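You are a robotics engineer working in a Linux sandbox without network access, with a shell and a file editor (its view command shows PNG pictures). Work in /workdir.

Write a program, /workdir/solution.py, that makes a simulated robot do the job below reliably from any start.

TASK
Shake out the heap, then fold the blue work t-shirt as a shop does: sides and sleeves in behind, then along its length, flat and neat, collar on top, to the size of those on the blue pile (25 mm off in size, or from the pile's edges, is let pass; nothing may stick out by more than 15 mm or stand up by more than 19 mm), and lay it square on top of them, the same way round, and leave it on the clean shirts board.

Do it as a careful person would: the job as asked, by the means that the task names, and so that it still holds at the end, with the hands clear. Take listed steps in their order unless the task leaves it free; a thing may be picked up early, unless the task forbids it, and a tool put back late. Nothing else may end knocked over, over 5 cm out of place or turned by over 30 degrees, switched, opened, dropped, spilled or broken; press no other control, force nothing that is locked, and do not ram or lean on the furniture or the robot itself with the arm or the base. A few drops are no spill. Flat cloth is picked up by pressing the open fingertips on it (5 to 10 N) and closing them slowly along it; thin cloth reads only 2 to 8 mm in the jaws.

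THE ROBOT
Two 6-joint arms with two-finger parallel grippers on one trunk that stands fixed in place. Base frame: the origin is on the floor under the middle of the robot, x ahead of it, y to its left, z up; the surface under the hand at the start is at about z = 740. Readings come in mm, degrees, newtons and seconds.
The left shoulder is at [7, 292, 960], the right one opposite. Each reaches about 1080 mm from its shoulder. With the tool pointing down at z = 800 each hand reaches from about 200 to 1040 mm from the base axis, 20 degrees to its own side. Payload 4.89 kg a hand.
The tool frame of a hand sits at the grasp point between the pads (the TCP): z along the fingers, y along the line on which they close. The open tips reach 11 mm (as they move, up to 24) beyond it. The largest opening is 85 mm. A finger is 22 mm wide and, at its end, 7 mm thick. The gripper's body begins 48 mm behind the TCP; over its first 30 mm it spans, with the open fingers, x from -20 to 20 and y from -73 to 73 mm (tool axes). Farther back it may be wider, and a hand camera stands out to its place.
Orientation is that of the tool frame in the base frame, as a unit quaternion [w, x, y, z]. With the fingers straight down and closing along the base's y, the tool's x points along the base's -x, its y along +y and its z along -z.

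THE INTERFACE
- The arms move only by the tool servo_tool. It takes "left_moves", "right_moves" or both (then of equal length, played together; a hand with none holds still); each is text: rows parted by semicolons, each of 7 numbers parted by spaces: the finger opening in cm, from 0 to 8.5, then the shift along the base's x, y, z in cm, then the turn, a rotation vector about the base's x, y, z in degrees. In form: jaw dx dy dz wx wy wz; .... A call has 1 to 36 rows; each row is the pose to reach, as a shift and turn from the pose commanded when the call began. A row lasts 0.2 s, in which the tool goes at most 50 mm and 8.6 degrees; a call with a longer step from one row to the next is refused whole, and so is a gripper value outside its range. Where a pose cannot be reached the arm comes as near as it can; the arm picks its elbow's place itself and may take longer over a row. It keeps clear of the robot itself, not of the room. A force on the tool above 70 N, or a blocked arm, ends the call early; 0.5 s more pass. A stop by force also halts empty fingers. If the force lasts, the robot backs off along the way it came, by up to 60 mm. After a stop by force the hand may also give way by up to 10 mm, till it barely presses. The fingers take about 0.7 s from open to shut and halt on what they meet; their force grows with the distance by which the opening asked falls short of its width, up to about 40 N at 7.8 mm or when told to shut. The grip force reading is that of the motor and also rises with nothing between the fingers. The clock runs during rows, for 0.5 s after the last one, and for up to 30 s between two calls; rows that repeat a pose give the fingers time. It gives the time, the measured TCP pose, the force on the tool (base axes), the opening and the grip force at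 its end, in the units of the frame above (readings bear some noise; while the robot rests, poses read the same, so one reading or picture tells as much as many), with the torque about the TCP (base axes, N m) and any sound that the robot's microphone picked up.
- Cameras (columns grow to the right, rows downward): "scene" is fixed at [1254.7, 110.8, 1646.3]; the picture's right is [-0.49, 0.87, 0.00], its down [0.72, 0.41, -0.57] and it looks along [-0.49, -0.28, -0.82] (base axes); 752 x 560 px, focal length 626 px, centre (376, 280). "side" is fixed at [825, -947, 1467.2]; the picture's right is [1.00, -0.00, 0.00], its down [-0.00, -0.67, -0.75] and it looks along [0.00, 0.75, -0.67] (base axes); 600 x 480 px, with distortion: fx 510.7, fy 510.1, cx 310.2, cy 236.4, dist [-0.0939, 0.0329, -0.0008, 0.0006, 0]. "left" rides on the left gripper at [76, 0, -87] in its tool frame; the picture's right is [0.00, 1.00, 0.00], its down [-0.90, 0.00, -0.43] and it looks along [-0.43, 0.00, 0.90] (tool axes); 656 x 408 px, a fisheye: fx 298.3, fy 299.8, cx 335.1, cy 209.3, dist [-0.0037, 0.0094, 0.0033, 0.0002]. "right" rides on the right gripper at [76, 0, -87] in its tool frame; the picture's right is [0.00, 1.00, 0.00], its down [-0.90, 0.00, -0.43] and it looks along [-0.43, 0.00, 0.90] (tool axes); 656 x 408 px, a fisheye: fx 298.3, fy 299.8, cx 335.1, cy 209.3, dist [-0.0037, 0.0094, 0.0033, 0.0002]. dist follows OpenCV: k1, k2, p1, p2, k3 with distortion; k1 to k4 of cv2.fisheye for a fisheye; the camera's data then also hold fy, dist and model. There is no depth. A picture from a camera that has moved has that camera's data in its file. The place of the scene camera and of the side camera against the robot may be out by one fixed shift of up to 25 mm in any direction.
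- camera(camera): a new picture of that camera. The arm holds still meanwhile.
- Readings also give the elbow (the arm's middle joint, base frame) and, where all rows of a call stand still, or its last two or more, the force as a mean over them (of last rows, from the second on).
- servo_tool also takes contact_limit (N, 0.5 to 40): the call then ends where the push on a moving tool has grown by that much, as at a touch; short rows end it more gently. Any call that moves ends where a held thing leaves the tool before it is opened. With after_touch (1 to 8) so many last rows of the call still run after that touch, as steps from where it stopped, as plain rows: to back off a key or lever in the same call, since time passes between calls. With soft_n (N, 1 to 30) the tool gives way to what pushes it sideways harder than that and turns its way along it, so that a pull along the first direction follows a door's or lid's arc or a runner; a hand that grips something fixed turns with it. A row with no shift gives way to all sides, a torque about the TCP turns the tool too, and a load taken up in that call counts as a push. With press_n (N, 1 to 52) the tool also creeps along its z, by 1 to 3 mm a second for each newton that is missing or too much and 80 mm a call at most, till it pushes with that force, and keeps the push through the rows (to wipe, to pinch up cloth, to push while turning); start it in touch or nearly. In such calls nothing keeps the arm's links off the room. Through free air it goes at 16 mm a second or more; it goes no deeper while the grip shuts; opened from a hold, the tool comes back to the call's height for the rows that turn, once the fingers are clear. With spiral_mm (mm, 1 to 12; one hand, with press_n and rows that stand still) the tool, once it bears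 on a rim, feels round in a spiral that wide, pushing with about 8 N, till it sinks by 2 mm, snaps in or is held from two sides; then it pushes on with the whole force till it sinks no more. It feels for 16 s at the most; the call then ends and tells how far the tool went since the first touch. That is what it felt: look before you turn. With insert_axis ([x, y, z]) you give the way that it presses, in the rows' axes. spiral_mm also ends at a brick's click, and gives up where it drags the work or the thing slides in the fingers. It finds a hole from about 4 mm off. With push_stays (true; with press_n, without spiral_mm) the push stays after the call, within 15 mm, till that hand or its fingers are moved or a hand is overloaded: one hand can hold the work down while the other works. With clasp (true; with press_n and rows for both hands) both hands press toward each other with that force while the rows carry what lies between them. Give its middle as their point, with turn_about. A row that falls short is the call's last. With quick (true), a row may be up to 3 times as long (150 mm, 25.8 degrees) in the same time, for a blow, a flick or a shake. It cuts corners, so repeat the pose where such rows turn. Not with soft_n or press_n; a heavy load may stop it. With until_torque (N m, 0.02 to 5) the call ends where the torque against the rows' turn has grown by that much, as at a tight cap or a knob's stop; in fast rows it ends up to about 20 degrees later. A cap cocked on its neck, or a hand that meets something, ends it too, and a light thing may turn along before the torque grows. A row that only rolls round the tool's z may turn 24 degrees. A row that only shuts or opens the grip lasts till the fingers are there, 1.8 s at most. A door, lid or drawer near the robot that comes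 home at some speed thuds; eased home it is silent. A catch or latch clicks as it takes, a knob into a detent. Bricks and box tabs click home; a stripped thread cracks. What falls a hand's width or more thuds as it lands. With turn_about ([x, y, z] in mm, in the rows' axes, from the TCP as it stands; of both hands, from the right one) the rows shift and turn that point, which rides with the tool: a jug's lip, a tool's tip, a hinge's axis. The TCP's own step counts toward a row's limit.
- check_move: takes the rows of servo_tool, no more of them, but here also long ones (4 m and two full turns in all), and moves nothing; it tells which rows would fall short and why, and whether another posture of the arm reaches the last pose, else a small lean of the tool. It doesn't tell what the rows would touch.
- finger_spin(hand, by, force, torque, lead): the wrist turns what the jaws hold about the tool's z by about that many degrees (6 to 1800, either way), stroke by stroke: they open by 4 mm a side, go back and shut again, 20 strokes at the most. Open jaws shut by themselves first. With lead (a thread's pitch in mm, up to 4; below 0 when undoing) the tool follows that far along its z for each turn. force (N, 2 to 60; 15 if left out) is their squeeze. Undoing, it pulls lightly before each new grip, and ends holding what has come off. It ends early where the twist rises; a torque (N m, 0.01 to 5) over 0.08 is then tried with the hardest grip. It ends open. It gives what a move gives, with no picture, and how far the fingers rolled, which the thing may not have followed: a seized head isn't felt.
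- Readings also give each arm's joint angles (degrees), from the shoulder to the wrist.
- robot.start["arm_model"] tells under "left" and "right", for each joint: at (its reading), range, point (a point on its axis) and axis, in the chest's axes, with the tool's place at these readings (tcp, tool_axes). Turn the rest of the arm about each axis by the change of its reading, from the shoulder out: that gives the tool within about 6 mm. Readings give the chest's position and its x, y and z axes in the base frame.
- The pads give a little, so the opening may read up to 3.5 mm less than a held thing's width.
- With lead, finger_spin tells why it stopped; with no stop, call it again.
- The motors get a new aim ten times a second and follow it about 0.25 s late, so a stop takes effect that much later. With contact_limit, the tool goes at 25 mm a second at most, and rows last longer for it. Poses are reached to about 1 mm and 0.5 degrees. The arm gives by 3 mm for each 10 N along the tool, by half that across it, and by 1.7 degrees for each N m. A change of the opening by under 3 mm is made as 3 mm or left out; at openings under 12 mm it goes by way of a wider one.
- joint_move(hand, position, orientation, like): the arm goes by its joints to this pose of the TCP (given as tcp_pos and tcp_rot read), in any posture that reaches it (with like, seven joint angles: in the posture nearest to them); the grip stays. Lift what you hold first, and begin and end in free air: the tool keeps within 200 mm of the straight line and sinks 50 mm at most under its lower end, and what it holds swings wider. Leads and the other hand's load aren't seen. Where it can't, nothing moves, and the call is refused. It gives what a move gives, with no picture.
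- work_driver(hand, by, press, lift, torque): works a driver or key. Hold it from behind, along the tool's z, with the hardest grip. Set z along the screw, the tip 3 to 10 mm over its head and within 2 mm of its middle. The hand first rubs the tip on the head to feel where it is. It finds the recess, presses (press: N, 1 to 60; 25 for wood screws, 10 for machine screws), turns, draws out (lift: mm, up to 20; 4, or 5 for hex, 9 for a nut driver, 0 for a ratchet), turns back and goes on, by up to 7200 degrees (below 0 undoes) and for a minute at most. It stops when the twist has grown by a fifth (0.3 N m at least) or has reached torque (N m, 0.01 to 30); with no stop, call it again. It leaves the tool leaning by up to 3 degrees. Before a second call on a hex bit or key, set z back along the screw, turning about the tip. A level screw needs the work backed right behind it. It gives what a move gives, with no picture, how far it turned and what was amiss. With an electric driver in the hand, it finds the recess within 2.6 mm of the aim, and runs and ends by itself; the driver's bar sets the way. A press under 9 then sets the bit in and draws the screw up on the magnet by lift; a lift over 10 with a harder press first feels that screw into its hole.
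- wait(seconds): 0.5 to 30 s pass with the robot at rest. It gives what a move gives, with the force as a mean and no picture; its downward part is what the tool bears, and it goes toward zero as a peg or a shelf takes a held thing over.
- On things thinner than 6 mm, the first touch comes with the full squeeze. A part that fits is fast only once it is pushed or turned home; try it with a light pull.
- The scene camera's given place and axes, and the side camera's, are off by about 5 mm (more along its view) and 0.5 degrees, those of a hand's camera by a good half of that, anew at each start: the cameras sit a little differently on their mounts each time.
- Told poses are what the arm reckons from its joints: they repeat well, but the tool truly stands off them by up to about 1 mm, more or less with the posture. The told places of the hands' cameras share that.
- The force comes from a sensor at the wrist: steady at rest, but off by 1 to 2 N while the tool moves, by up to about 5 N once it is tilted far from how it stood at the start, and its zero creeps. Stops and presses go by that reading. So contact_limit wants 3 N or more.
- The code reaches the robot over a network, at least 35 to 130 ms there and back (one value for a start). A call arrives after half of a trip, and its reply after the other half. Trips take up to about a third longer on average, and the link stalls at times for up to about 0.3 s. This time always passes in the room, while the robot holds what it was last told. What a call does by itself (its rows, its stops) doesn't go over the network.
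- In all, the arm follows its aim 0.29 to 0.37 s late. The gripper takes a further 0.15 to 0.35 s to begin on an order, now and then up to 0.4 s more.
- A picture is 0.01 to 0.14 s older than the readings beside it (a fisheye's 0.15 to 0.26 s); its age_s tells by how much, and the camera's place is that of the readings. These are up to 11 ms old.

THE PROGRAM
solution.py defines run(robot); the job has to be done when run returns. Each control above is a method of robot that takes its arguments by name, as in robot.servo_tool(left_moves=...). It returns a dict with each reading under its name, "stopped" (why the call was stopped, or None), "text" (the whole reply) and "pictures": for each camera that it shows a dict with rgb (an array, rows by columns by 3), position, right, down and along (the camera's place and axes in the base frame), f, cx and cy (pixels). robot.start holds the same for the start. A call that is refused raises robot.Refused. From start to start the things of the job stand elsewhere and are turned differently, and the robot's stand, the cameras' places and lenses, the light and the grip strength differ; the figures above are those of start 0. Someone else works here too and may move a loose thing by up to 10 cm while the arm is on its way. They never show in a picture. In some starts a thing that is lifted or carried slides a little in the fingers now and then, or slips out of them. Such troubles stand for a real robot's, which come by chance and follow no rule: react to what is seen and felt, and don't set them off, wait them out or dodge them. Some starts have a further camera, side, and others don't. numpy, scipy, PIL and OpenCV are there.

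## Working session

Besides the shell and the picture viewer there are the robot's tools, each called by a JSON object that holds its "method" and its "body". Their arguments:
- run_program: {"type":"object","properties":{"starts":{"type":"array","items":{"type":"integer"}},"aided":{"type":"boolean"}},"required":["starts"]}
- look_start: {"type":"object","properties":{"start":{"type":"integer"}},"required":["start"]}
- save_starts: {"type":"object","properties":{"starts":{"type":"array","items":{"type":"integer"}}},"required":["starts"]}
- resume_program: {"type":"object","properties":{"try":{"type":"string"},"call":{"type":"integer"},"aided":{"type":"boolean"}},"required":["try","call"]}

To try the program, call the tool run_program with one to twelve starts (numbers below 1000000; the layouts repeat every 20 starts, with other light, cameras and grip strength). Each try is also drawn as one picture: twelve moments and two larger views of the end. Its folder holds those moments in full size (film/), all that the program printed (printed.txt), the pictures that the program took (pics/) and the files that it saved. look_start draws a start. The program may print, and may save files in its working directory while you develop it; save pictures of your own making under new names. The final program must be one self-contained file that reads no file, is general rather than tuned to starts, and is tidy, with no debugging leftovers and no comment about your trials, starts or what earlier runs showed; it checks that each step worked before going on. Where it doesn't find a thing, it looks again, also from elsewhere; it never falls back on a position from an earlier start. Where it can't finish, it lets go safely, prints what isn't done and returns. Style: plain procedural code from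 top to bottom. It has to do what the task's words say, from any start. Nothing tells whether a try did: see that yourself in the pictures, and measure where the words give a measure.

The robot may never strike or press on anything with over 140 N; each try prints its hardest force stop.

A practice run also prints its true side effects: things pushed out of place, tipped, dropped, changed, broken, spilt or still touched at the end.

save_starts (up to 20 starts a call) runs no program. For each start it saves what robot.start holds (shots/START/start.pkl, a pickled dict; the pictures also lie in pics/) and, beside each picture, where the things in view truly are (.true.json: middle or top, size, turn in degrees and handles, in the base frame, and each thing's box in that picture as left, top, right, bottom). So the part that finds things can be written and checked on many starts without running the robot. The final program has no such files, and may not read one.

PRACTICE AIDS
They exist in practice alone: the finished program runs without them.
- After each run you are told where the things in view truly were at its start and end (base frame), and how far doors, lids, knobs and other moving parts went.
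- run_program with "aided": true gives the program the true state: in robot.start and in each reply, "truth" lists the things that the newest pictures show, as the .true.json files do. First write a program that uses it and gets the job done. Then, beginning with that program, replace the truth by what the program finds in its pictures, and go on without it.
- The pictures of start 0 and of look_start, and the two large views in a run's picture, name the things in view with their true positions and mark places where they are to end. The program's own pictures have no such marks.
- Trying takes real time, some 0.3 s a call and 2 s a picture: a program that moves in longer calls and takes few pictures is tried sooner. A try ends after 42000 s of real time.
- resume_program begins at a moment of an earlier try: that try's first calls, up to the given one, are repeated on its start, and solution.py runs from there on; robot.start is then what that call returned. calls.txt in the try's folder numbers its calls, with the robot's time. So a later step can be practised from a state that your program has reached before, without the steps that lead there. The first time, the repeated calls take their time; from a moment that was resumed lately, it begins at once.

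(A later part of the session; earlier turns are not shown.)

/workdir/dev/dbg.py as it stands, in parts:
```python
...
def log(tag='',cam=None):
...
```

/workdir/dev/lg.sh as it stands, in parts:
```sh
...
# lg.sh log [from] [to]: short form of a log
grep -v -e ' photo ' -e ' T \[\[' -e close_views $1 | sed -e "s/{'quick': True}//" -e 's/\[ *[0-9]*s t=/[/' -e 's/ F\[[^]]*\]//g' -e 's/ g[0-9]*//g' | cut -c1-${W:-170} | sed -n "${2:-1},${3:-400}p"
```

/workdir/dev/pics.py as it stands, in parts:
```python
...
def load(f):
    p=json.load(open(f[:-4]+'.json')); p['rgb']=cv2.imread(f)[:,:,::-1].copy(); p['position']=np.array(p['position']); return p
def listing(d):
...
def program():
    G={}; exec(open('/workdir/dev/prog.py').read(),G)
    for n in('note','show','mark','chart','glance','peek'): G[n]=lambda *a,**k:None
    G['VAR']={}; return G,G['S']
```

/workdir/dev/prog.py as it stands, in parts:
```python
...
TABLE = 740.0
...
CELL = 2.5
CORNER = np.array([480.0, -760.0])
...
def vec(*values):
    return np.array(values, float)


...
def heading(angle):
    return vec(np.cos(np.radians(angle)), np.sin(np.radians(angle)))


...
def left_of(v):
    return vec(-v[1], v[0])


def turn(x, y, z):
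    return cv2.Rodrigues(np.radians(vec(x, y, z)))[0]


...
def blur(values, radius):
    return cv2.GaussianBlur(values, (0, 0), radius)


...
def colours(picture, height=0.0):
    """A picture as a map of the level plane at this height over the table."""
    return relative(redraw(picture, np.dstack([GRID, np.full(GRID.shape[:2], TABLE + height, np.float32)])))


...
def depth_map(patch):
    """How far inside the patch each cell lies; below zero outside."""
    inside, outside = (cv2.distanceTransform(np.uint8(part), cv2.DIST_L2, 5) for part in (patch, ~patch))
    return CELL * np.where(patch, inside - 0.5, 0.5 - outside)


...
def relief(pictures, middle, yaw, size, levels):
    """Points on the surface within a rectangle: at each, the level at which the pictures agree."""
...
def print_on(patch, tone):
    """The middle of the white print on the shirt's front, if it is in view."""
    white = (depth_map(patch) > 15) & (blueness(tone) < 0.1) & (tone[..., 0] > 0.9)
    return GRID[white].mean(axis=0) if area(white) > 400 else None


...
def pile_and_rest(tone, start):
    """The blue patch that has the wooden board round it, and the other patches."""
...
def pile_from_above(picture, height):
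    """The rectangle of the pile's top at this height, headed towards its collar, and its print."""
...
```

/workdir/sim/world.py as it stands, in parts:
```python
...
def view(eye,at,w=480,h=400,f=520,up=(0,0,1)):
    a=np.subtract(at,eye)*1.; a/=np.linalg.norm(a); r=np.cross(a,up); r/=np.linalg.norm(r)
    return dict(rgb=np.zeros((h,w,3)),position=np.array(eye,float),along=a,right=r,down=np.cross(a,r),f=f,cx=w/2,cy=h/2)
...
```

View /tmp/a.png

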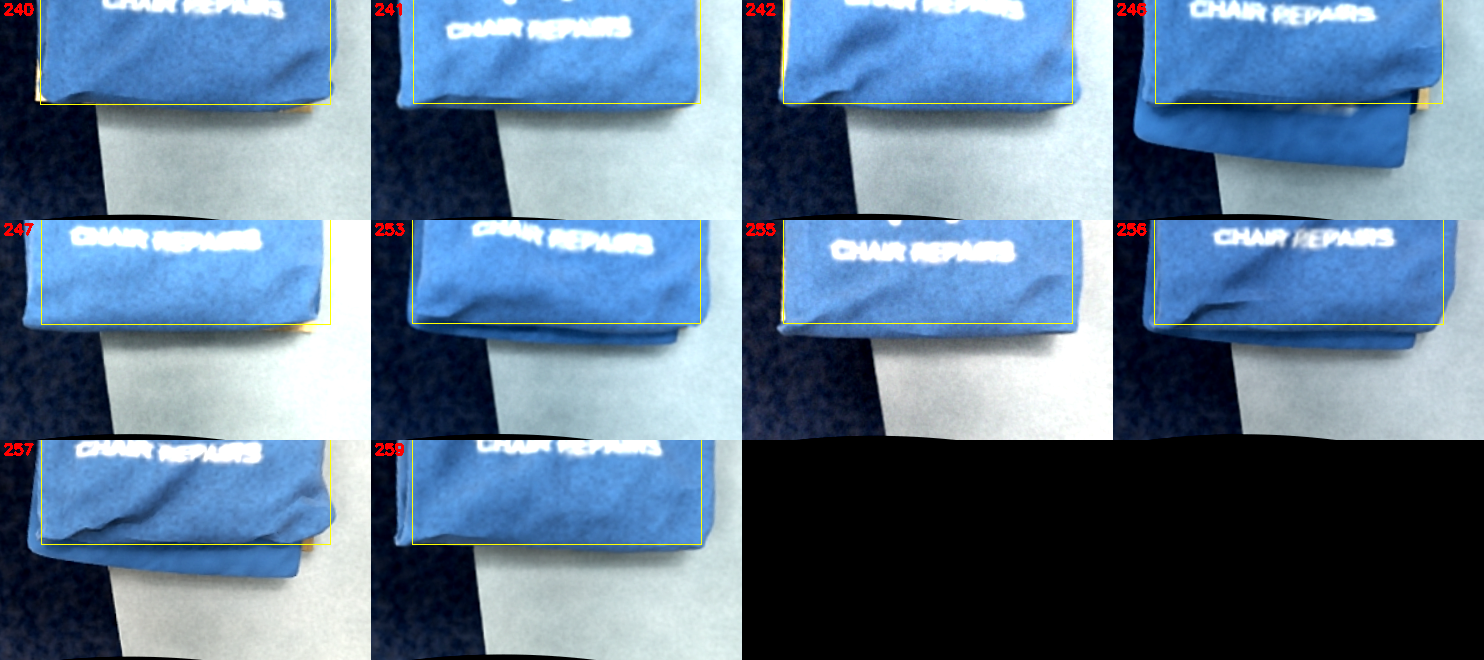

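```bash
cd /workdir; for d in 013_start225 013_start228 014_start245 014_start250; do echo $d; grep -v ' T \[' runs/$d/log.txt | tail -3 | sed -e "s/{'quick': True}//" | cut -c1-230; done; python3 - <<'EOF'
import re,glob,collections,numpy as np
D=collections.defaultdict(list)
for f in sorted(glob.glob('/workdir/runs/01[34]_*/log.txt')):
    pr=(0,0)
    for l in open(f):
        m=re.match(r'\s*(\d+) \[\s*(\d+)s t=(\S+)\] (\S+)',l)
        if m:
            r,t=float(m[2]),float(m[3]); D[m[4]].append((r-pr[0],t-pr[1])); pr=(r,t)
tot=sum(x[0] for v in D.values() for x in v)
for k,v in sorted(D.items(),key=lambda kv:-sum(x[0] for x in kv[1]))[:28]:
    a=np.array(v); print('%-50s n=%3d share %4.1f%% real med %4.0f max %4.0f sim med %.1f max %.1f'%(k,len(a),100*a[:,0].sum()/tot,np.median(a[:,0]),a[:,0].max(),np.median(a[:,1]),a[:,1].max()))
EOF
```

```text
013_start225
      end [ 591.  -93. 1062.] share 0.98
 19 [ 1017s t=27.9] take_diagonal>take_lowest>move  l:[608,-105,339,-35,74,-52] F[0.0,0.7,-0.1] w85.0 g0 r:[650,-101,730,45,28,16] F[1.4,2.8,-1.9] w4.9 g18
 20 photo left
013_start228
      end [ 602.  -62. 1065.] share 0.92
 19 [  943s t=25.9] take_diagonal>take_lowest>move  l:[618,-73,346,-35,74,-52] F[0.3,-1.6,-6.9] w85.2 g0 r:[649,-100,730,45,29,15] F[0.3,-1.9,-2.8] w4.0 g36
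 20 photo left
014_start245
      area 163975.0 front False turns 0
      hem corner [790. -42.] [794. -43.] hem -12 side 82 from collar 615 flaw 56
223 [ 3350s t=405.1] spread_further>pinch>move  l:[814,501,3,-73,0,0] F[-0.8,0.5,0.6] w36.0 g0 r:[812,-27,2,90,0,0] F[0.5,0.1,0.3] w36.4 g0
014_start250
      area 285100.0 front False turns 1
      hem corner [ 690. -130.] [ 689. -132.] hem 6 side 99 from collar 703 flaw 12
 57 [ 2804s t=104.0] spread_further>pinch>move  l:[685,477,3,-90,0,0] F[0.2,-0.1,0.9] w36.3 g0 r:[707,-109,3,90,0,0] F[0.1,-0.2,0.1] w36.1 g0
take_diagonal>take_lowest>move                     n=152 share  8.0% real med  100 max  249 sim med 2.1 max 3.8
spread_further>lay_down>move                       n= 80 share  7.0% real med  150 max  564 sim med 4.5 max 6.4
shake_out>take_lowest>move                         n=161 share  4.9% real med   56 max  101 sim med 2.1 max 4.3
spread_further>pinch>work_jaws                     n= 20 share  4.2% real med  429 max  646 sim med 7.7 max 12.3
take_diagonal>take_lowest>work_jaws                n= 33 share  4.0% real med  254 max  557 sim med 3.9 max 6.8
shake_out>grab_heap>work_jaws                      n= 46 share  3.6% real med  155 max  314 sim med 3.3 max 6.6
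shake_out>lay_diagonal>move                        n= 32 share  3.4% real med  199 max  377 sim med 4.0 max 5.1
take_fold_line>pinch>work_jaws                     n= 12 share  3.0% real med  419 max  663 sim med 9.3 max 11.7
fold_onto_pile>pinch>work_jaws                     n= 17 share  2.8% real med  280 max  643 sim med 8.3 max 13.8
shake_out>take_lowest>work_jaws                    n= 39 share  2.6% real med  124 max  209 sim med 4.2 max 6.7
take_diagonal>take_lowest>shake                    n= 34 share  2.6% real med  147 max  246 sim med 3.1 max 4.0
fold_lengthwise>fold_sides>move                    n= 22 share  2.5% real med  200 max  325 sim med 5.5 max 6.9
shake_out>pinch>work_jaws                          n= 16 share  2.5% real med  320 max  505 sim med 7.8 max 8.9
spread_face_up>lay_from_side>move                  n= 30 share  2.5% real med  146 max  254 sim med 4.7 max 6.2
take_diagonal>hand_over>move                       n= 11 share  1.9% real med  333 max  478 sim med 2.9 max 3.8
fold_lengthwise>spread_further>let_go              n= 39 share  1.7% real med   72 max  156 sim med 2.2 max 3.0
bring_board>shift_board                            n=154 share  1.7% real med   12 max  180 sim med 2.7 max 5.0
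shake_out>take_lowest>shake                        n= 39 share  1.7% real med   83 max  109 sim med 3.1 max 4.2
spread_further>lay_down>shake                      n= 40 share  1.6% real med   69 max  168 sim med 2.4 max 3.3
return_board>bring_board>shift_board               n= 84 share  1.5% real med   13 max  224 sim med 3.2 max 4.9
stack_shirt>fold_onto_pile>move                    n= 20 share  1.5% real med   95 max  350 sim med 5.2 max 6.7
put_down>move                                      n= 32 share  1.3% real med    7 max  516 sim med 2.5 max 5.1
fold_lengthwise>spread_further>pinch               n= 20 share  1.2% real med  105 max  172 sim med 2.3 max 2.6
stack_shirt>pinch>work_jaws                        n=  6 share  1.2% real med  389 max  454 sim med 7.3 max 10.3
spread_further>see_shirt>move                      n= 79 share  1.2% real med    7 max  109 sim med 2.7 max 3.7
shake_out>move                                     n= 23 share  1.1% real med   89 max  189 sim med 1.6 max 3.4
shake_out>see_shirt>move                           n= 16 share  1.1% real med  118 max  205 sim med 2.8 max 2.9
take_diagonal>hand_over>let_go                     n= 11 share  1.1% real med  170 max  266 sim med 2.5 max 2.9
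```

```bash
cd /workdir; wc -l sim/*.py; cat sim/go.py; sed -n 1,200p sim/cloth.py
```

```text
    1 sim/cfg.py
  175 sim/cloth.py
   32 sim/fin.py
   43 sim/go.py
  114 sim/jit.py
   10 sim/mkheap.py
   20 sim/part.py
   13 sim/whole.py
  116 sim/world.py
   22 sim/x.py
  546 total
"""go.py layout cfg from VAR: dry run of the development build; from = heapN | flat | back | strip"""
import sys; sys.path.insert(0,'/workdir/sim'); from fin import *; from cfg import CFG; import glob
k=int(sys.argv[1]); cfg=CFG.get(sys.argv[2],{}); frm=sys.argv[3]; var=eval(sys.argv[4]) if len(sys.argv)>4 else {}
tag=os.environ.get('TAG','p'); d=f'/tmp/w/{tag}_start{k}'; os.system(f'rm -rf {d}'); os.makedirs(d); os.chdir(d); t0=time.time()
W=World(k,**cfg); W.ims=[]
if frm.startswith('heap'): W.c.x[:]=np.load(f'/workdir/sim/heap1_{frm[4:]}.npy')
else: W.c.flat((850,640),-90,face=-1 if frm=='back' else 1)
G={}; exec(open('/workdir/dev/prog.py').read()+open('/workdir/dev/dbg.py').read(),G); S=G['S']
G['variant']=lambda k:{'limit':400,**var}
def peek(*c):
    if 'scene' in c:
        G['D'].k+=1; cv2.imwrite(f"map{G['D'].k:02d}_{G['D'].n:03d}.png",np.hstack([i[:308,108:412] for i in W.shots(kinds='fs')]))
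G['peek']=peek
def relief(pictures,middle,yaw,size,levels):
    l,H,im=heights(W,middle,yaw,740,(int(size[0]/2),int(size[1]/2))); a=np.radians(yaw)
    i,j=np.mgrid[:H.shape[0],:H.shape[1]]; u,v=size[0]/2-2*i,size[1]/2-2*j
    P=middle+u[...,None]*np.array([np.cos(a),np.sin(a)])+v[...,None]*np.array([-np.sin(a),np.cos(a)])
    b=np.radians(W.board[2]); q=(P-W.board[:2])@np.array([[np.cos(b),-np.sin(b)],[np.sin(b),np.cos(b)]])
    H=np.where(np.isnan(H),np.where((abs(q)<(195,150)).all(-1),48.,0),H); G['chart'](H)
    return P.reshape(-1,2),H.ravel()
G['relief']=relief
mp=G['measure_pile']
def mp2(p):
    mp(p); S.top=48.; S.rim=41.
    if not frm.startswith('heap'): W.c.flat((850,S.hem_y+670),-90,face=-1 if frm=='back' else 1); W.still=0; W.wait(.5)
G['measure_pile']=mp2
nb=G['nudge_board']
def nb2(d):
    a=np.radians(W.board[2]); W.board[0]+=d*np.cos(a); W.board[1]+=d*np.sin(a); nb(d)
G['nudge_board']=nb2
tf=G['take_fold_line']
def tf2(s,h):
    pn=G['pinch']; n=[var.get('miss',0)]
    def p2(**g):
        W.catch=1 if n[0]>0 else 9; n[0]-=1; pn(**g); W.catch=9
    G['pinch']=p2
    try: return tf(s,h)
    finally: G['pinch']=pn
G['take_fold_line']=tf2
G['run'](W)
P=W.c.x[:,:3].astype(float); a=np.radians(W.board[2]); l=(P[:,:2]-W.board[:2])@np.array([[np.cos(a),-np.sin(a)],[np.sin(a),np.cos(a)]])+(8,0)
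print('t',round(W.t),'board',np.round(W.board),'along',l[:,0].min().round(),l[:,0].max().round(),'across',l[:,1].min().round(),l[:,1].max().round(),'top',P[:,2].max().round(),'real',round(time.time()-t0))
mont(sorted(glob.glob('map*.png'))[3:],f'/workdir/v/{tag}.png',5,400)
"""my own rough cloth model (mm, s, kg, mN) for designing motions"""
import numpy as np, cv2
from scipy.spatial import Delaunay
from jit import jit, aligned
def v4(a):
    a=np.asarray(a,float); o=aligned((len(a),4)); o[:,:a.shape[1]]=a; return o
def i32(a): return np.ascontiguousarray(a,np.int32)
@jit
def advance(x:'V',v:'V',n:'i',E:'I',L:'V',ne:'i',Bi:'I',Bk:'V',nb:'i',acc:'V',Ci:'I',Cw:'V',Cn:'V',nc:'i',Gi:'I',Gw:'V',Gp:'V',Gv:'V',Gf:'V',ng:'i',box:'V',nbox:'i',dt:'f',ks:'f',kd:'f',h:'f',mu:'f',ns:'i',nrm:'V',air:'f',comp:'f'):
    for i in range(n):
        q=dot(v[i],nrm[i])
        acc[i]=(0,0,-9810)-v[i]*0.35-nrm[i]*(q*(abs(q)+300.)*air)
    for j in range(nb):
        k=j*4
        a=Bi[k]; b=Bi[k+1]; c=Bi[k+2]; d=Bi[k+3]; w=Bk[j]
        u=(x[b]-x[a]+(v[b]-v[a])*0.004)*Y(w)+(x[c]-x[a]+(v[c]-v[a])*0.004)*Z(w)+(x[d]-x[a]+(v[d]-v[a])*0.004)*W(w)
        acc[a]-=u*X(w); acc[b]-=u*Y(w); acc[c]-=u*Z(w); acc[d]-=u*W(w)
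    for it in range(ns):
        for i in range(n): v[i]+=acc[i]*dt
        for j in range(ne):
            a=E[j*2]; b=E[j*2+1]
            u=x[b]-x[a]; l=sqrt(sq(u)); u=u/l
            l-=L[j]; u=u*(max(l,l*comp)*ks+dot(v[b]-v[a],u)*kd)
            v[a]+=u; v[b]-=u
        for j in range(nc):
            k=j*4
            a=Ci[k]; b=Ci[k+1]; c=Ci[k+2]; d=Ci[k+3]; w=Cw[j]; m=Cn[j]
            g=dot((x[b]-x[a])*Y(w)+(x[c]-x[a])*Z(w)+(x[d]-x[a])*W(w),m)-h
            if g>1.2: continue
            u=v[a]*X(w)+v[b]*Y(w)+v[c]*Z(w)+v[d]*W(w); q=dot(u,m)
            if g<0.: g=g*0.06
            p=-g/dt-q
            if p>0.:
                u=u-m*q; l=sqrt(sq(u))+0.0001
                u=(m*p-u*min(1.,mu*p/l))/(sq(w)+W(w)*W(w))
                v[a]+=u*X(w); v[b]+=u*Y(w); v[c]+=u*Z(w); v[d]+=u*W(w)
        for j in range(ng):
            k=j*3
            a=Gi[k]; b=Gi[k+1]; c=Gi[k+2]; w=Gw[j]; Gp[j]+=Gv[j]*dt
            u=(Gp[j]-x[a]*X(w)-x[b]*Y(w)-x[c]*Z(w))*(0.15/dt)+(Gv[j]-v[a]*X(w)-v[b]*Y(w)-v[c]*Z(w))*0.3
            u=u*min(1.,dt*W(w)/(sqrt(sq(u))+0.001)); Gf[j]+=u; v[a]+=u*X(w); v[b]+=u*Y(w); v[c]+=u*Z(w)
        for j in range(nbox):
            o=box[j*5]; ex=box[j*5+1]; ey=box[j*5+2]; sz=box[j*5+3]; bm=box[j*5+4]; top=Z(o)+Z(sz)+3.
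            for i in range(n):
                if Z(x[i])>top: continue
                u=x[i]-o; r=dot(u,ex)*(1,0,0)+dot(u,ey)*(0,1,0)+Z(u)*(0,0,1); e=max(abs(r)-sz+W(sz),0.); l=sqrt(sq(e))+0.0001; g=l-W(sz)-1.
                if g>1.5: continue
                e=e*r/(abs(r)+0.0001)/l; m=ex*X(e)+ey*Y(e)+(0,0,1)*Z(e)
                if g<0.: g=g*0.06
                q=dot(v[i],m); p=-g/dt-q
                if p>0.:
                    u=v[i]-m*q; l=sqrt(sq(u))+0.0001
                    v[i]+=m*p-u*min(1.,bm*p/l)
        for i in range(n): x[i]+=v[i]*dt
    return 0
@jit
def edges(x:'V',E:'I',mid:'V',key:'F',ne:'i',far:'f',span:'f',Ci:'I',Cw:'V',Cn:'V',nc:'i',cap:'i'):
    for i in range(ne):
        o=mid[i]; lim=key[i]+W(o)+span+far; r=W(o)+far; a=E[i*2]; b=E[i*2+1]; p=x[b]-x[a]; pp=sq(p)
        for j in range(i+1,ne):
            if key[j]>lim: break
            q=mid[j]; t=r+W(q)
            if sq(q-o)>t*t: continue
            c=E[j*2]; d=E[j*2+1]
            if a==c or a==d or b==c or b==d: continue
            q=x[d]-x[c]; u=x[a]-x[c]; pq=dot(p,q); qq=sq(q); den=pp*qq-pq*pq
            if den<0.004*pp*qq: continue
            s=(pq*dot(q,u)-qq*dot(p,u))/den
            if s<-0.08 or s>1.08: continue
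            t=(pp*dot(q,u)-pq*dot(p,u))/den
            if t<-0.08 or t>1.08: continue
            u=u+p*s-q*t; l=sqrt(sq(u))
            if l<far and l>0.02 and nc<cap:
                k=nc*4; Ci[k]=a; Ci[k+1]=b; Ci[k+2]=c; Ci[k+3]=d; Cn[nc]=u/l
                Cw[nc]=(1.-s)*(1,0,0)+s*(0,1,0)+(t-1.)*(0,0,1)-t*Cw[cap]; nc+=1
    return nc
@jit
def faces(x:'V',T:'I',mid:'V',lo:'I',hi:'I',order:'I',xs:'V',nt:'i',far:'f',Ci:'I',Cw:'V',Cn:'V',nc:'i',cap:'i'):
    for i in range(nt):
        o=mid[i]; r=W(o)+far; r=r*r; b=T[i*3]; c=T[i*3+1]; d=T[i*3+2]; p=x[c]-x[b]; q=x[d]-x[b]; m=cross(p,q); mm=sq(m)+0.001; l=sqrt(mm)
        for j in range(lo[i],hi[i]):
            if sq(xs[j]-o)>r: continue
            a=order[j]
            if a==b or a==c or a==d: continue
            u=x[a]-x[b]; g=dot(u,m)/l
            if abs(g)>far: continue
            s=dot(cross(u,q),m)/mm; t=dot(cross(p,u),m)/mm
            if s>-0.08 and t>-0.08 and s+t<1.08 and abs(g)>0.02 and nc<cap:
                k=nc*4; Ci[k]=a; Ci[k+1]=b; Ci[k+2]=c; Ci[k+3]=d; Cn[nc]=m*(g/abs(g)/l)
                Cw[nc]=(1,0,0)+(s+t-1.)*(0,1,0)-s*(0,0,1)-t*Cw[cap]; nc+=1
    return nc
@jit
def prep(x:'V',E:'I',ne:'i',T:'I',nt:'i',em:'V',tm:'V',nrm:'V',n:'i',w:'V'):
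    for i in range(ne):
        p=x[E[i*2]]; q=x[E[i*2+1]]; em[i]=(p+q)*0.5+w[0]*(0.55*sqrt(sq(p-q)))
    for i in range(n): nrm[i]=0.
    for i in range(nt):
        a=T[i*3]; b=T[i*3+1]; c=T[i*3+2]; o=(x[a]+x[b]+x[c])/3.; tm[i]=o+w[0]*sqrt(max(max(sq(x[a]-o),sq(x[b]-o)),sq(x[c]-o)))
        p=cross(x[b]-x[a],x[c]-x[a]); nrm[a]+=p; nrm[b]+=p; nrm[c]+=p
    for i in range(n): nrm[i]=nrm[i]/sqrt(sq(nrm[i])+0.01)
    return 0
@jit
def raster(P:'V',A:'V',T:'I',nt:'i',zb:'F',out:'V',idb:'I',w:'i',h:'i'):
    for i in range(nt):
        a=P[T[i*3]]; b=P[T[i*3+1]]; c=P[T[i*3+2]]
        if min(min(Z(a),Z(b)),Z(c))<1.: continue
        lo=max(min(min(a,b),c),0.); hi=max(max(a,b),c)+1.; p=b-a; q=c-a; den=X(p)*Y(q)-Y(p)*X(q)
        if abs(den)<0.0001: continue
        for j in range(int(Y(lo)),int(min(Y(hi),h*1.))):
            for k in range(int(X(lo)),int(min(X(hi),w*1.))):
                u=k*1.-X(a); v=j*1.-Y(a); s=(u*Y(q)-v*X(q))/den; t=(X(p)*v-Y(p)*u)/den
                if s>=0. and t>=0. and s+t<=1.:
                    z=Z(a)+s*Z(p)+t*Z(q); m=j*w+k
                    if z<zb[m]:
                        zb[m]=z; out[m]=A[T[i*3]]*(1.-s-t)+A[T[i*3+1]]*s+A[T[i*3+2]]*t; idb[m]=i*2
                        if den>0.: idb[m]+=1
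    return 0
HALF=[((0,13),0),((45,8),0),((75,-4),1),((92,9),1),((208,62),1),((372,177),0),((288,300),1),((237.5,278),1),((237.5,688),0),((0,688),0)]
class Cloth:
    def __init__(s,layers=1,cell=22,ks=170.,bend=2.5,mu=.6,mut=.6,mass=.17,air=.0012,comp=.12,h=3.6):
        pts=[];seam=[]
        for i,((a,sa),(b,_)) in enumerate(zip(HALF,HALF[1:])):
            n=max(1,round(np.hypot(*np.subtract(a,b))/cell))
            for k in range(n): pts.append(np.add(a,np.subtract(b,a)*k/n)); seam.append(sa or (k==0 and i>0 and HALF[i-1][1]))
        pts=np.array(pts); rim=np.vstack([pts,[[0,688]],pts[:0:-1]*[-1,1]]); seam=seam+[0]+seam[:0:-1]; poly=rim.astype(np.float32)
        g=[(u+(j%2)*cell/2,v) for j,v in enumerate(np.arange(688,0,-cell*.866)) for u in np.arange(-20,20)*cell]
        uv=np.vstack([rim]+[p for p in g if cv2.pointPolygonTest(poly,p,True)>cell*.55]); T=Delaunay(uv).simplices
        for _ in range(8):
            acc=np.zeros_like(uv); c=np.zeros(len(uv))
            for k in range(3): np.add.at(acc,T[:,k],uv[T].mean(1)); np.add.at(c,T[:,k],1)
            uv[len(rim):]=(acc/c[:,None])[len(rim):]; T=Delaunay(uv).simplices
            T=T[[cv2.pointPolygonTest(poly,tuple(p),True)>1 for p in uv[T].mean(1)]]
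        s.layer=np.zeros(len(T),int); s.side=np.zeros(len(uv)); sets=[T]
        if layers==2:
            sm=np.zeros(len(uv),bool); sm[:len(rim)]=seam; mp=np.arange(len(uv)); mp[~sm]=len(uv)+np.arange((~sm).sum())
            s.side=np.r_[np.where(sm,0,1),-np.ones((~sm).sum())]; uv=np.vstack([uv,uv[~sm]]); sets.append(mp[T]); s.layer=np.repeat([0,1],len(T)); T=np.vstack(sets)
        s.layers=layers; s.uv=uv; s.T=i32(T); s.n=len(uv); s.m=mass/s.n; E=set(); Bi=[];Bk=[]
        def cot(a,b): return (a@b)/abs(a[0]*b[1]-a[1]*b[0])
        for tr in sets:
            d={}
            for t in tr:
                for k in range(3): d.setdefault(tuple(sorted((t[k],t[k-1]))),[]).append(t[k-2])
            E|=set(d)
            for (a,b),o in d.items():
                if len(o)==2:
                    c,e=o; e0,e1,e2,e3,e4=uv[b]-uv[a],uv[c]-uv[a],uv[e]-uv[a],uv[c]-uv[b],uv[e]-uv[b]
                    c1,c2,c3,c4=cot(e0,e1),cot(e0,e2),cot(-e0,e3),cot(-e0,e4); A=(abs(e0[0]*e1[1]-e0[1]*e1[0])+abs(e0[0]*e2[1]-e0[1]*e2[0]))/2
                    Bi.append((a,b,c,e)); Bk.append(np.array([c3+c4,c1+c2,-c1-c3,-c2-c4])*np.sqrt(bend*2/layers/A/s.m))
        s.E=i32(sorted(E)); s.L=v4(np.repeat(np.linalg.norm(uv[s.E[:,0]]-uv[s.E[:,1]],axis=1)[:,None],4,1)); s.Bi=i32(Bi); s.Bk=v4(Bk)
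        s.k=ks*2/layers; s.dt=min(4e-4,.6*np.sqrt(s.m/s.k)); s.ns=int(np.ceil(.003/s.dt)); s.dt=.003/s.ns; s.h=h/layers; s.comp=comp; s.mu=mu; s.air=air
        s.x=aligned((s.n,4)); s.v=aligned((s.n,4)); s.acc=aligned((s.n,4)); s.nrm=aligned((s.n,4)); s.cap=60000
        s.Ci=np.zeros(s.cap*4,np.int32); s.Cw=aligned((s.cap+1,4)); s.Cw[-1,3]=1; s.Cn=aligned((s.cap,4)); s.em=aligned((len(s.E),4)); s.tm=aligned((len(T),4)); s.es=aligned((len(s.E),4)); s.xs=aligned((s.n,4))
        s.mut=mut; s.boxes=[((985,0,690),0,(400,760,50),mut),((900,0,-50),0,(3000,3000,50),mut)]
    def flat(s,origin,down,z=745,face=1):
        d=np.array([np.cos(np.radians(down)),np.sin(np.radians(down))]); l=np.array([d[1],-d[0]])*face
        s.x[:,:2]=origin+s.uv[:,:1]*l+s.uv[:,1:]*d; s.x[:,2]=z+s.side*face*1.2; s.v[:]=0
    def step(s,Gi,Gw,Gp,Gv):
        prep(s.x,s.E,len(s.E),s.T,len(s.T),s.em,s.tm,s.nrm,s.n,s.Cw[-1:]); ax=np.argmax(np.ptp(s.x[::9],axis=0)); far=s.h+2+min(5,.003*abs(s.v).max())
        o=np.argsort(s.em[:,ax]); s.es[:]=s.em[o]
        nc=edges(s.x,s.E[o],s.es,s.es[:,ax].copy(),len(o),far,s.em[:,3].max(),s.Ci,s.Cw,s.Cn,0,s.cap)
        o=i32(np.argsort(s.x[:,ax])); s.xs[:]=s.x[o]; k=s.xs[:,ax].copy(); r=s.tm[:,3]+far
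        nc=faces(s.x,s.T,s.tm,i32(np.searchsorted(k,s.tm[:,ax]-r)),i32(np.searchsorted(k,s.tm[:,ax]+r)),o,s.xs,len(s.T),far,s.Ci,s.Cw,s.Cn,nc,s.cap)
        if getattr(s,'_b',None)!=s.boxes:
            s._b=list(s.boxes); rows=[]
            for c,yaw,sz,mu in s.boxes[::-1]:
                a=np.radians(yaw); rows+=[(*c,0),(np.cos(a),np.sin(a),0,0),(-np.sin(a),np.cos(a),0,0),(*sz,14),(mu,)*4]
            s.box=v4(rows)
        Gf=aligned((len(Gi)+1,4)); s.nc=nc
        advance(s.x,s.v,s.n,s.E,s.L,len(s.E),s.Bi,s.Bk,len(s.Bi),s.acc,s.Ci,s.Cw,s.Cn,nc,Gi,Gw,Gp,Gv,Gf,len(Gi),s.box,len(s.boxes),s.dt,s.k*s.dt/s.m,.06,s.h,s.mu,s.ns,s.nrm,s.air,s.comp)
        return -Gf[:-1,:3]*s.m/.003/1000
    def ray(s,o,d,lo,hi):
        P=s.x[:,:3].astype(float)[s.T]; p,q,u=P[:,1]-P[:,0],P[:,2]-P[:,0],o-P[:,0]; h=np.cross(d,q); det=(p*h).sum(1)+1e-9
        a=(u*h).sum(1)/det; g=np.cross(u,p); b=g@d/det; t=(q*g).sum(1)/det; k=np.where((a>=0)&(b>=0)&(a+b<=1)&(t>lo)&(t<hi))[0]
        return [(t[i],i,(1-a[i]-b[i],a[i],b[i])) for i in k[np.argsort(t[k])]]
    def at(s,u,v): return s.x[np.argmin(((s.uv-(u,v))**2).sum(1)),:3].astype(float)
```

```bash
cd /workdir; python3 - <<'EOF'
import re,glob,collections,numpy as np
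R=[]
for f in sorted(glob.glob('/workdir/runs/01[1234]_*/log.txt')):
    pr=None; ls=[l for l in open(f) if re.match(r'\s*(\d+) \[\s*(\d+)s t=(\S+)\] (\S+)',l)]
    for a,b,c in zip(ls,ls[1:],ls[2:]):
        if 'work_jaws' not in b or '014' not in f: continue
        ma,mb,mc=[re.match(r'\s*(\d+) \[\s*(\d+)s t=(\S+)\] (\S+)',l) for l in (a,b,c)]
        w=lambda l:re.findall(r' w(\S+) g(\d+)',l); z=lambda l:[x.split(',')[2] for x in re.findall(r'[lr]:\[(.*?)\]',l)]; F=lambda l:[x.split(',')[2] for x in re.findall(r'F\[(.*?)\]',l)]
        R.append((mb[4][-32:],round(float(mb[3])-float(ma[3]),1),int(mb[2])-int(ma[2]),f[-11:-8],[x[0] for x in w(a)],w(b),w(c),z(a),z(b),F(b)))
for r in sorted(R):
    if 'pinch' in r[0]: print(*[str(x).replace("'",'').replace(', ',',') for x in r])
print()
for r in sorted(R):
    if 'take_lowest' in r[0]: print(*[str(x).replace("'",'').replace(', ',',') for x in r[1:7]])
EOF
```

```text
fold_onto_pile>pinch>work_jaws 4.1 210 259 [36.5,36.5] [(2.4,33),(2.4,38)] [(2.4,33),(2.4,39)] [4,7] [3,6] [6.9,7.4]
fold_onto_pile>pinch>work_jaws 4.2 222 255 [36.7,36.5] [(2.4,40),(1.9,41)] [(2.4,40),(1.9,42)] [4,8] [4,6] [6.5,7.3]
fold_onto_pile>pinch>work_jaws 7.5 308 253 [35.7,35.7] [(6.3,4),(6.6,3)] [(2.4,27),(2.4,25)] [4,7] [4,8] [6.3,8.1]
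fold_onto_pile>pinch>work_jaws 7.6 323 257 [36.0,36.0] [(5.2,5),(2.4,37)] [(2.0,37),(2.4,37)] [4,8] [2,8] [7.3,7.5]
fold_onto_pile>pinch>work_jaws 7.6 382 242 [36.3,35.5] [(2.2,31),(6.3,4)] [(2.2,30),(3.3,30)] [4,8] [3,8] [6.9,7.5]
fold_onto_pile>pinch>work_jaws 8.3 415 240 [36.4,36.4] [(6.8,2),(6.4,4)] [(2.9,20),(6.4,4)] [4,7] [3,7] [6.8,8.0]
fold_onto_pile>pinch>work_jaws 8.7 459 247 [36.4,36.8] [(4.4,4),(6.4,6)] [(2.0,31),(6.4,5)] [5,8] [4,8] [7.7,7.3]
fold_onto_pile>pinch>work_jaws 9.1 270 241 [36.4,35.7] [(2.1,38),(5.2,5)] [(2.1,38),(5.2,4)] [5,7] [4,8] [7.9,6.3]
fold_onto_pile>pinch>work_jaws 13.2 643 256 [36.0,36.8] [(2.0,28),(2.8,28)] [(2.0,28),(2.8,28)] [5,8] [4,8] [2.3,2.7]
fold_onto_pile>pinch>work_jaws 13.8 549 246 [36.0,36.8] [(2.0,29),(7.6,8)] [(2.0,29),(7.6,6)] [5,8] [4,8] [6.7,7.5]
pinch_near_end>pinch>work_jaws 3.3 59 255 [85.3,50.5] [(85.3,0),(3.5,42)] [(85.3,0),(3.5,42)] [441,4] [441,4] [0.4,6.8]
pinch_near_end>pinch>work_jaws 4.5 104 255 [50.5,85.3] [(3.2,39),(85.3,0)] [(3.2,39),(85.3,0)] [2,440] [2,440] [6.5,-0.5]
pinch_near_end>pinch>work_jaws 9.1 206 242 [85.1,50.3] [(85.1,0),(5.5,4)] [(85.1,0),(5.5,3)] [440,2] [440,3] [-0.6,6.2]
pinch_near_end>pinch>work_jaws 9.2 268 255 [85.3,50.5] [(85.3,0),(8.9,10)] [(85.3,0),(7.6,6)] [440,4] [440,5] [0.8,7.5]
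spread_further>pinch>work_jaws 2.9 239 257 [36.0,2.8] [(3.6,36),(2.8,36)] [(3.2,37),(2.8,37)] [3,30] [2,30] [7.0,1.1]
spread_further>pinch>work_jaws 3.0 117 257 [36.4,36.4] [(2.0,35),(2.0,36)] [(2.0,34),(2.0,37)] [2,2] [2,2] [6.7,6.4]
spread_further>pinch>work_jaws 3.6 143 250 [36.3,3.7] [(3.7,30),(3.7,30)] [(3.7,30),(3.7,30)] [2,30] [2,31] [7.0,-0.3]
spread_further>pinch>work_jaws 3.8 129 255 [35.9,2.7] [(3.2,42),(2.7,5)] [(3.2,42),(2.7,5)] [4,30] [2,30] [6.7,0.4]
spread_further>pinch>work_jaws 4.0 240 241 [36.4,2.4] [(3.5,38),(2.4,38)] [(3.5,38),(2.4,38)] [3,30] [3,30] [7.2,-0.4]
spread_further>pinch>work_jaws 4.6 318 253 [36.0,36.4] [(3.1,28),(2.4,28)] [(3.1,28),(2.4,28)] [3,3] [2,2] [6.8,6.9]
spread_further>pinch>work_jaws 7.3 417 240 [36.0,4.0] [(6.8,3),(4.0,22)] [(4.0,21),(4.0,22)] [3,30] [2,31] [7.2,-2.2]
spread_further>pinch>work_jaws 7.6 419 247 [36.8,2.4] [(5.6,4),(2.4,31)] [(3.2,31),(2.4,31)] [2,30] [3,30] [6.9,0.7]
spread_further>pinch>work_jaws 7.6 453 242 [35.9,35.9] [(6.3,4),(2.2,31)] [(3.7,31),(2.2,31)] [3,3] [2,2] [8.0,7.1]
spread_further>pinch>work_jaws 7.6 508 246 [36.0,36.4] [(6.0,3),(3.6,29)] [(3.6,29),(3.6,29)] [3,3] [3,3] [6.8,5.8]
spread_further>pinch>work_jaws 7.7 343 241 [36.4,36.4] [(2.1,38),(5.9,4)] [(2.1,38),(3.1,38)] [2,3] [2,2] [6.3,7.8]
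spread_further>pinch>work_jaws 8.2 454 246 [36.4,2.4] [(6.4,4),(2.4,29)] [(6.0,4),(2.4,29)] [3,30] [3,30] [6.7,-0.8]
spread_further>pinch>work_jaws 8.3 432 240 [35.6,36.4] [(6.8,3),(6.0,2)] [(6.4,2),(3.2,22)] [3,3] [2,2] [6.8,5.9]
spread_further>pinch>work_jaws 8.4 426 246 [36.0,36.0] [(5.6,4),(3.6,29)] [(2.0,28),(3.6,29)] [3,2] [3,3] [7.4,5.8]
spread_further>pinch>work_jaws 8.4 466 242 [35.5,4.1] [(5.2,3),(4.1,10)] [(3.3,30),(4.1,10)] [2,30] [2,30] [5.7,1.8]
spread_further>pinch>work_jaws 8.5 461 256 [36.4,3.6] [(6.0,4),(3.6,7)] [(3.6,28),(3.6,7)] [3,31] [3,31] [7.0,0.5]
spread_further>pinch>work_jaws 8.7 498 253 [36.0,3.5] [(3.5,28),(3.5,28)] [(3.5,28),(3.5,28)] [3,30] [2,30] [6.7,-1.3]
spread_further>pinch>work_jaws 9.3 450 241 [36.0,36.4] [(5.6,4),(3.1,38)] [(3.5,37),(3.1,38)] [4,4] [4,4] [6.9,6.7]
spread_further>pinch>work_jaws 10.1 646 256 [36.0,35.6] [(2.0,26),(3.2,28)] [(2.0,26),(3.2,28)] [2,2] [3,2] [1.9,1.6]
spread_further>pinch>work_jaws 12.3 558 259 [36.0,1.9] [(6.1,6),(1.9,39)] [(3.5,38),(1.9,39)] [3,30] [2,30] [6.9,0.1]
stack_shirt>pinch>work_jaws 4.6 181 246 [84.8,36.0] [(84.8,0),(4.4,29)] [(84.8,0),(4.4,28)] [441,71] [441,58] [-0.3,6.8]
stack_shirt>pinch>work_jaws 5.9 315 257 [85.3,35.6] [(85.3,0),(4.3,36)] [(85.3,0),(4.3,36)] [440,68] [440,57] [0.1,6.9]
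stack_shirt>pinch>work_jaws 6.0 399 255 [85.3,35.9] [(85.3,0),(1.9,40)] [(85.3,0),(1.9,40)] [439,72] [440,56] [0.3,6.7]
stack_shirt>pinch>work_jaws 8.6 424 241 [85.0,36.0] [(85.0,0),(6.6,6)] [(85.0,0),(6.3,4)] [440,75] [441,57] [1.4,6.7]
stack_shirt>pinch>work_jaws 9.1 379 240 [85.2,36.4] [(85.2,0),(7.5,5)] [(85.2,0),(6.8,3)] [440,70] [440,57] [1.7,7.2]
stack_shirt>pinch>work_jaws 10.3 454 242 [85.1,36.3] [(85.1,0),(6.3,9)] [(85.1,0),(5.9,8)] [440,73] [441,57] [0.1,6.6]
take_fold_line>pinch>work_jaws 7.5 343 240 [36.4,27.9] [(6.0,5),(2.0,21)] [(5.6,4),(2.0,22)] [3,3] [2,2] [8.2,6.9]
take_fold_line>pinch>work_jaws 8.0 363 242 [36.3,45.9] [(4.4,8),(5.9,4)] [(4.4,8),(5.5,3)] [3,2] [2,3] [7.4,7.2]
take_fold_line>pinch>work_jaws 8.2 292 241 [36.4,54.2] [(4.5,10),(6.3,7)] [(4.5,10),(5.9,5)] [2,0] [2,2] [6.4,7.2]
take_fold_line>pinch>work_jaws 8.3 394 240 [5.6,54.0] [(5.6,3),(4.8,5)] [(5.6,3),(4.8,4)] [2,0] [2,2] [2.3,7.0]
take_fold_line>pinch>work_jaws 8.4 484 241 [36.8,54.2] [(3.5,38),(6.3,10)] [(3.5,38),(6.3,10)] [3,2] [2,5] [6.9,6.7]
take_fold_line>pinch>work_jaws 8.9 385 253 [36.4,46.5] [(4.9,8),(6.3,2)] [(4.9,8),(2.8,27)] [3,1] [2,3] [7.1,6.2]
take_fold_line>pinch>work_jaws 9.6 347 246 [36.0,54.0] [(4.0,9),(6.0,3)] [(4.0,9),(3.6,29)] [3,0] [3,3] [6.0,7.3]
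take_fold_line>pinch>work_jaws 9.6 444 257 [36.4,54.5] [(4.1,14),(6.4,10)] [(4.1,13),(6.4,9)] [3,1] [2,2] [6.4,7.4]
take_fold_line>pinch>work_jaws 9.8 655 247 [36.0,66.4] [(3.6,30),(5.2,4)] [(3.6,31),(4.8,5)] [3,-1] [3,3] [1.7,2.2]
take_fold_line>pinch>work_jaws 10.4 510 256 [36.4,66.0] [(4.0,11),(8.0,5)] [(4.0,10),(7.6,4)] [3,-1] [3,2] [6.3,7.2]
take_fold_line>pinch>work_jaws 10.7 645 259 [36.0,46.4] [(3.2,39),(3.5,39)] [(3.2,38),(3.5,39)] [3,2] [3,3] [2.0,1.5]
take_fold_line>pinch>work_jaws 11.7 663 255 [36.5,54.0] [(4.9,7),(3.2,41)] [(4.3,7),(3.2,42)] [3,1] [3,2] [1.1,1.9]

2.7 80 246 [2.4,84.8] [(2.4,24),(2.4,29)] [(2.4,24),(2.4,29)]
2.8 78 242 [85.1,4.4] [(2.2,31),(4.4,31)] [(2.2,31),(4.4,31)]
2.8 92 256 [85.2,4.8] [(2.4,28),(4.8,28)] [(2.4,28),(4.4,27)]
2.9 68 255 [3.2,85.3] [(3.2,9),(1.6,42)] [(2.7,8),(1.6,42)]
2.9 84 245 [85.2,4.4] [(0.0,33),(4.4,11)] [(85.2,0),(4.4,12)]
3.0 51 255 [3.2,85.3] [(3.2,38),(2.4,35)] [(3.2,39),(2.4,35)]
3.0 60 241 [4.9,85.0] [(4.9,38),(3.1,38)] [(4.9,38),(3.1,38)]
3.0 79 255 [85.3,4.3] [(2.4,42),(4.3,42)] [(2.4,42),(4.3,42)]
3.1 88 250 [85.1,4.4] [(2.3,30),(4.4,29)] [(2.3,30),(3.9,30)]
3.2 95 241 [2.4,85.0] [(2.4,37),(2.4,38)] [(2.4,37),(2.4,38)]
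3.2 104 257 [85.3,4.1] [(2.4,37),(4.1,37)] [(2.4,37),(4.1,37)]
3.4 62 240 [2.9,85.2] [(2.9,4),(2.3,22)] [(2.9,5),(2.3,21)]
3.5 104 240 [85.2,4.8] [(2.3,21),(4.8,22)] [(2.3,22),(4.4,21)]
3.6 99 247 [2.4,85.2] [(2.4,30),(2.4,30)] [(2.4,31),(2.4,31)]
3.7 120 246 [85.2,4.4] [(2.8,24),(4.4,29)] [(2.4,24),(4.4,28)]
3.8 119 240 [2.3,85.2] [(2.3,22),(4.0,22)] [(2.3,22),(4.0,22)]
3.8 125 241 [85.0,3.8] [(2.4,38),(3.8,38)] [(2.4,37),(3.8,38)]
4.2 124 255 [85.3,3.5] [(1.9,30),(3.5,42)] [(1.9,30),(3.5,42)]
4.2 125 257 [2.4,85.3] [(2.4,37),(3.2,37)] [(2.4,37),(3.2,37)]
4.2 128 259 [85.1,4.8] [(2.4,39),(4.8,39)] [(2.4,38),(4.8,38)]
4.3 112 242 [85.1,3.3] [(3.7,31),(3.3,13)] [(3.3,31),(3.3,13)]
4.3 133 245 [85.2,4.4] [(4.8,9),(4.4,11)] [(4.8,8),(4.4,12)]
4.3 144 253 [2.8,84.7] [(2.8,5),(3.5,28)] [(2.8,6),(3.5,28)]
4.3 146 247 [85.2,6.0] [(2.4,31),(6.0,14)] [(2.4,31),(4.8,31)]
4.4 116 259 [2.4,84.8] [(2.4,38),(1.9,39)] [(2.4,39),(1.9,39)]
4.5 145 240 [85.2,2.9] [(4.0,22),(2.9,7)] [(4.0,22),(2.9,7)]
4.7 136 250 [2.3,85.1] [(2.3,30),(3.7,30)] [(2.3,29),(3.7,30)]
4.8 88 242 [85.1,3.7] [(1.1,31),(3.7,31)] [(0.0,25),(3.3,31)]
5.2 167 245 [4.4,85.2] [(4.4,7),(2.8,40)] [(2.0,41),(2.8,40)]
6.5 133 240 [85.2,2.3] [(2.9,2),(2.3,22)] [(2.9,2),(2.3,22)]
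6.5 161 240 [4.0,84.8] [(4.0,6),(2.9,7)] [(4.0,5),(2.9,8)]
6.5 175 253 [85.0,5.2] [(2.8,6),(5.2,18)] [(2.8,6),(4.9,17)]
6.6 147 255 [85.3,1.6] [(5.9,6),(1.6,42)] [(5.9,6),(1.6,42)]
6.6 162 241 [85.0,3.1] [(7.7,16),(3.1,38)] [(7.7,17),(3.1,38)]
6.6 187 242 [4.4,85.1] [(4.4,9),(3.3,13)] [(4.4,8),(3.3,13)]
6.6 192 256 [2.4,84.8] [(2.4,27),(3.6,8)] [(2.4,28),(3.6,8)]
6.6 197 255 [85.3,3.5] [(4.3,10),(3.5,42)] [(4.3,10),(3.5,42)]
6.6 209 242 [2.2,85.1] [(2.2,31),(4.1,11)] [(2.2,30),(4.1,11)]
6.7 174 255 [1.9,85.3] [(1.9,30),(2.7,5)] [(1.9,30),(2.7,5)]
```

```bash
cd /workdir; python3 - <<'EOF'
import json,glob,numpy as np
for k in range(20):
    o={}
    for f in glob.glob(f'shots/{k}/pics/*.true.json'):
        for x in json.load(open(f))['things']:
            if 'blue' not in x['name']: o[x['name'][:5]+str((x.get('centre') or x.get('top') or x.get('middle'))[2])]=(x.get('centre') or x.get('top') or x.get('middle'))[:2]+[x['yaw']]
    b=o['clean781.0']; a=np.radians(b[2]+90); M=np.array([[np.cos(a),-np.sin(a)],[np.sin(a),np.cos(a)]])
    print(k,b,{n:((np.array(v[:2])-b[:2])@M).round().tolist()+[v[2]-b[2]] for n,v in o.items() if n[0]=='f'})
EOF
grep -h -m3 -e "pile 3[0-9]" -e "pile 2" -e "pile 4" runs/014_start240/log.txt
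```

```text
0 [945.0, -379.0, -76.0] {'folde778.0': [-8.0, 3.0, 2.0]}
1 [890.0, -368.0, -105.0] {}
2 [898.0, -384.0, -74.0] {'folde778.0': [-8.0, 4.0, 1.0], 'folde758.0': [5.0, -3.0, -2.0]}
3 [909.0, -339.0, -74.0] {}
4 [940.0, -388.0, -79.0] {}
5 [900.0, -350.0, -76.0] {'folde778.0': [-8.0, 4.0, 2.0], 'folde758.0': [6.0, -0.0, -1.0]}
6 [923.0, -352.0, -81.0] {}
7 [941.0, -344.0, -99.0] {}
8 [859.0, -427.0, -80.0] {'folde778.0': [-8.0, 5.0, 1.0], 'folde758.0': [8.0, 4.0, -1.0]}
9 [919.0, -438.0, -102.0] {'folde778.0': [-8.0, 4.0, 2.0]}
10 [920.0, -336.0, -85.0] {}
11 [864.0, -339.0, -89.0] {'folde778.0': [-8.0, 4.0, 1.0], 'folde758.0': [9.0, -1.0, -1.0]}
12 [923.0, -447.0, -81.0] {}
13 [887.0, -447.0, -99.0] {'folde778.0': [-8.0, 4.0, 1.0]}
14 [877.0, -425.0, -105.0] {'folde778.0': [-8.0, 4.0, 2.0], 'folde758.0': [6.0, 1.0, -1.0]}
15 [860.0, -347.0, -81.0] {'folde778.0': [-8.0, 4.0, 1.0]}
16 [865.0, -338.0, -101.0] {'folde778.0': [-8.0, 5.0, 1.0], 'folde758.0': [8.0, -4.0, -1.0]}
17 [915.0, -398.0, -100.0] {}
18 [908.0, -352.0, -92.0] {'folde778.0': [-8.0, 4.0, 2.0], 'folde758.0': [9.0, -4.0, -1.0]}
19 [895.0, -391.0, -105.0] {'folde778.0': [-8.0, 4.0, 1.0], 'folde758.0': [6.0, 2.0, -1.0]}
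      pile 35 [ 936.  -375.7] 16.4 369 284 [ 868.83484 -393.5642 ]
      pile 31 [ 936.6 -375.5] 16.7 372 286 [ 868.93567 -392.5453 ]
      pile 31 [ 935.7 -375.9] 16.4 371 286 [ 867.5271  -394.58032]
```

```bash
cd /workdir; cat > /tmp/c1.py <<'EOF'
import sys; sys.path.insert(0,'/tmp'); from ld import *
import time
G,S=program(); globals().update({k:v for k,v in G.items() if not k.startswith('__')})
def corrected(picture, error):
    frame = vec(picture["right"], picture["down"], picture["along"])
    right, down, along = turn(*error[3:] / 10) @ frame
    return {**picture, "position": picture["position"] + error[:3] @ frame, "right": right, "down": down, "along": along}
def find_mount(pictures, patch, level):
    greys = [np.log(colours(picture, level).mean(axis=-1) + 0.04) for picture in pictures]
    greys = [np.uint8(np.clip(128 + 250 * (blur(grey, 1) - blur(grey, 12)), 0, 255)) for grey in greys]
    marks = cv2.goodFeaturesToTrack(greys[0], 25, 0.1, 6, mask=np.uint8(depth_map(patch) > 30))
    rays = []
    for picture, grey in zip(pictures, greys):
        cells = cv2.calcOpticalFlowPyrLK(greys[0], grey, marks, None, winSize=(15, 15), maxLevel=2)[0][:, 0, ::-1]
        ray = np.c_[CORNER + CELL * cells, np.full(len(cells), TABLE + level)] - picture["position"]
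        rays.append(ray / np.linalg.norm(ray, axis=1, keepdims=True) @ vec(picture["right"], picture["down"], picture["along"]).T)
    def misfit(error):
        views = [corrected(picture, error) for picture in pictures]
        eyes = vec(*(view["position"] for view in views))[:, None, :, None]
        ways = vec(*(ray @ vec(view["right"], view["down"], view["along"]) for ray, view in zip(rays, views)))
        across = np.eye(3) - ways[..., None] * ways[..., None, :]
        places = np.linalg.solve(across.sum(axis=0), (across @ eyes).sum(axis=0)); misfit.places=places[...,0]
        return np.r_[(across @ (places - eyes)).ravel() / 3, error / 3]
    fit=least_squares(misfit, np.zeros(6), loss="soft_l1",f_scale=.5)
    find_mount.info=(len(marks),np.abs(misfit(np.zeros(6))[:-6]).mean()*3,np.abs(misfit(fit.x)[:-6]).mean()*3,np.median(misfit.places[:,2]))
    return fit.x
R=[]
if __name__=='__main__':
  for d in sorted(glob.glob('/workdir/runs/014_*')):
    L=listing(d); k=int(d[-3:])%20; b=[x for x in json.load(open(glob.glob(f'/workdir/shots/{k}/pics/*scene.true.json')[0]))['things'] if 'board' in x['name']][0]
    yaw=b['yaw']+90; M=np.c_[heading(yaw),left_of(heading(yaw))]; true=np.array(b['top'][:2])+M@(-8,4)
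    P=[load(f) for n,w,f in L[:6]]; S.edge=590; S.pile=SimpleNamespace(middle=true,yaw=yaw)
    patch=pile_and_rest(colours(P[1],40),593)[0]; t=time.time()
    e=find_mount([P[1],P[0]]+P[2:],patch,40); t=time.time()-t; row=[]
    for err in (0*e,e):
        Q=[corrected(p,err) for p in P]; level=np.median(relief(Q[2:],true,yaw,(240,180),np.arange(0.,120,1))[1])
        p=pile_from_above(Q[1],level-7); q=colours(Q[0],level); pr=print_on(pile_and_rest(q,593)[0],q); p2=pile_from_above(Q[1],level)
        row+=[level,*((p.middle-true)@M),p.yaw-yaw,p.length,p.width,*(pr-p2.print)]
    R.append(row); print(d[-3:],e.round(1),np.round(find_mount.info,1),round(t,2),'\n    ',np.round(row[:8],1),np.round(row[8:],1))
  R=np.array(R); np.set_printoptions(suppress=True,linewidth=200); print(R.mean(0).round(1)); print(R.std(0).round(1))
EOF
python3 /tmp/c1.py 2>&1 | tail -40
```

```text
Traceback (most recent call last):
  File "/tmp/c1.py", line 36, in <module>
    Q=[corrected(p,err) for p in P]; level=np.median(relief(Q[2:],true,yaw,(240,180),np.arange(0.,120,1))[1])
                                                     ~~~~~~^^^^^^^^^^^^^^^^^^^^^^^^^^^^^^^^^^^^^^^^^^^^^^
  File "<string>", line 374, in relief
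Setback: the pictures do not show the cloth's height
```

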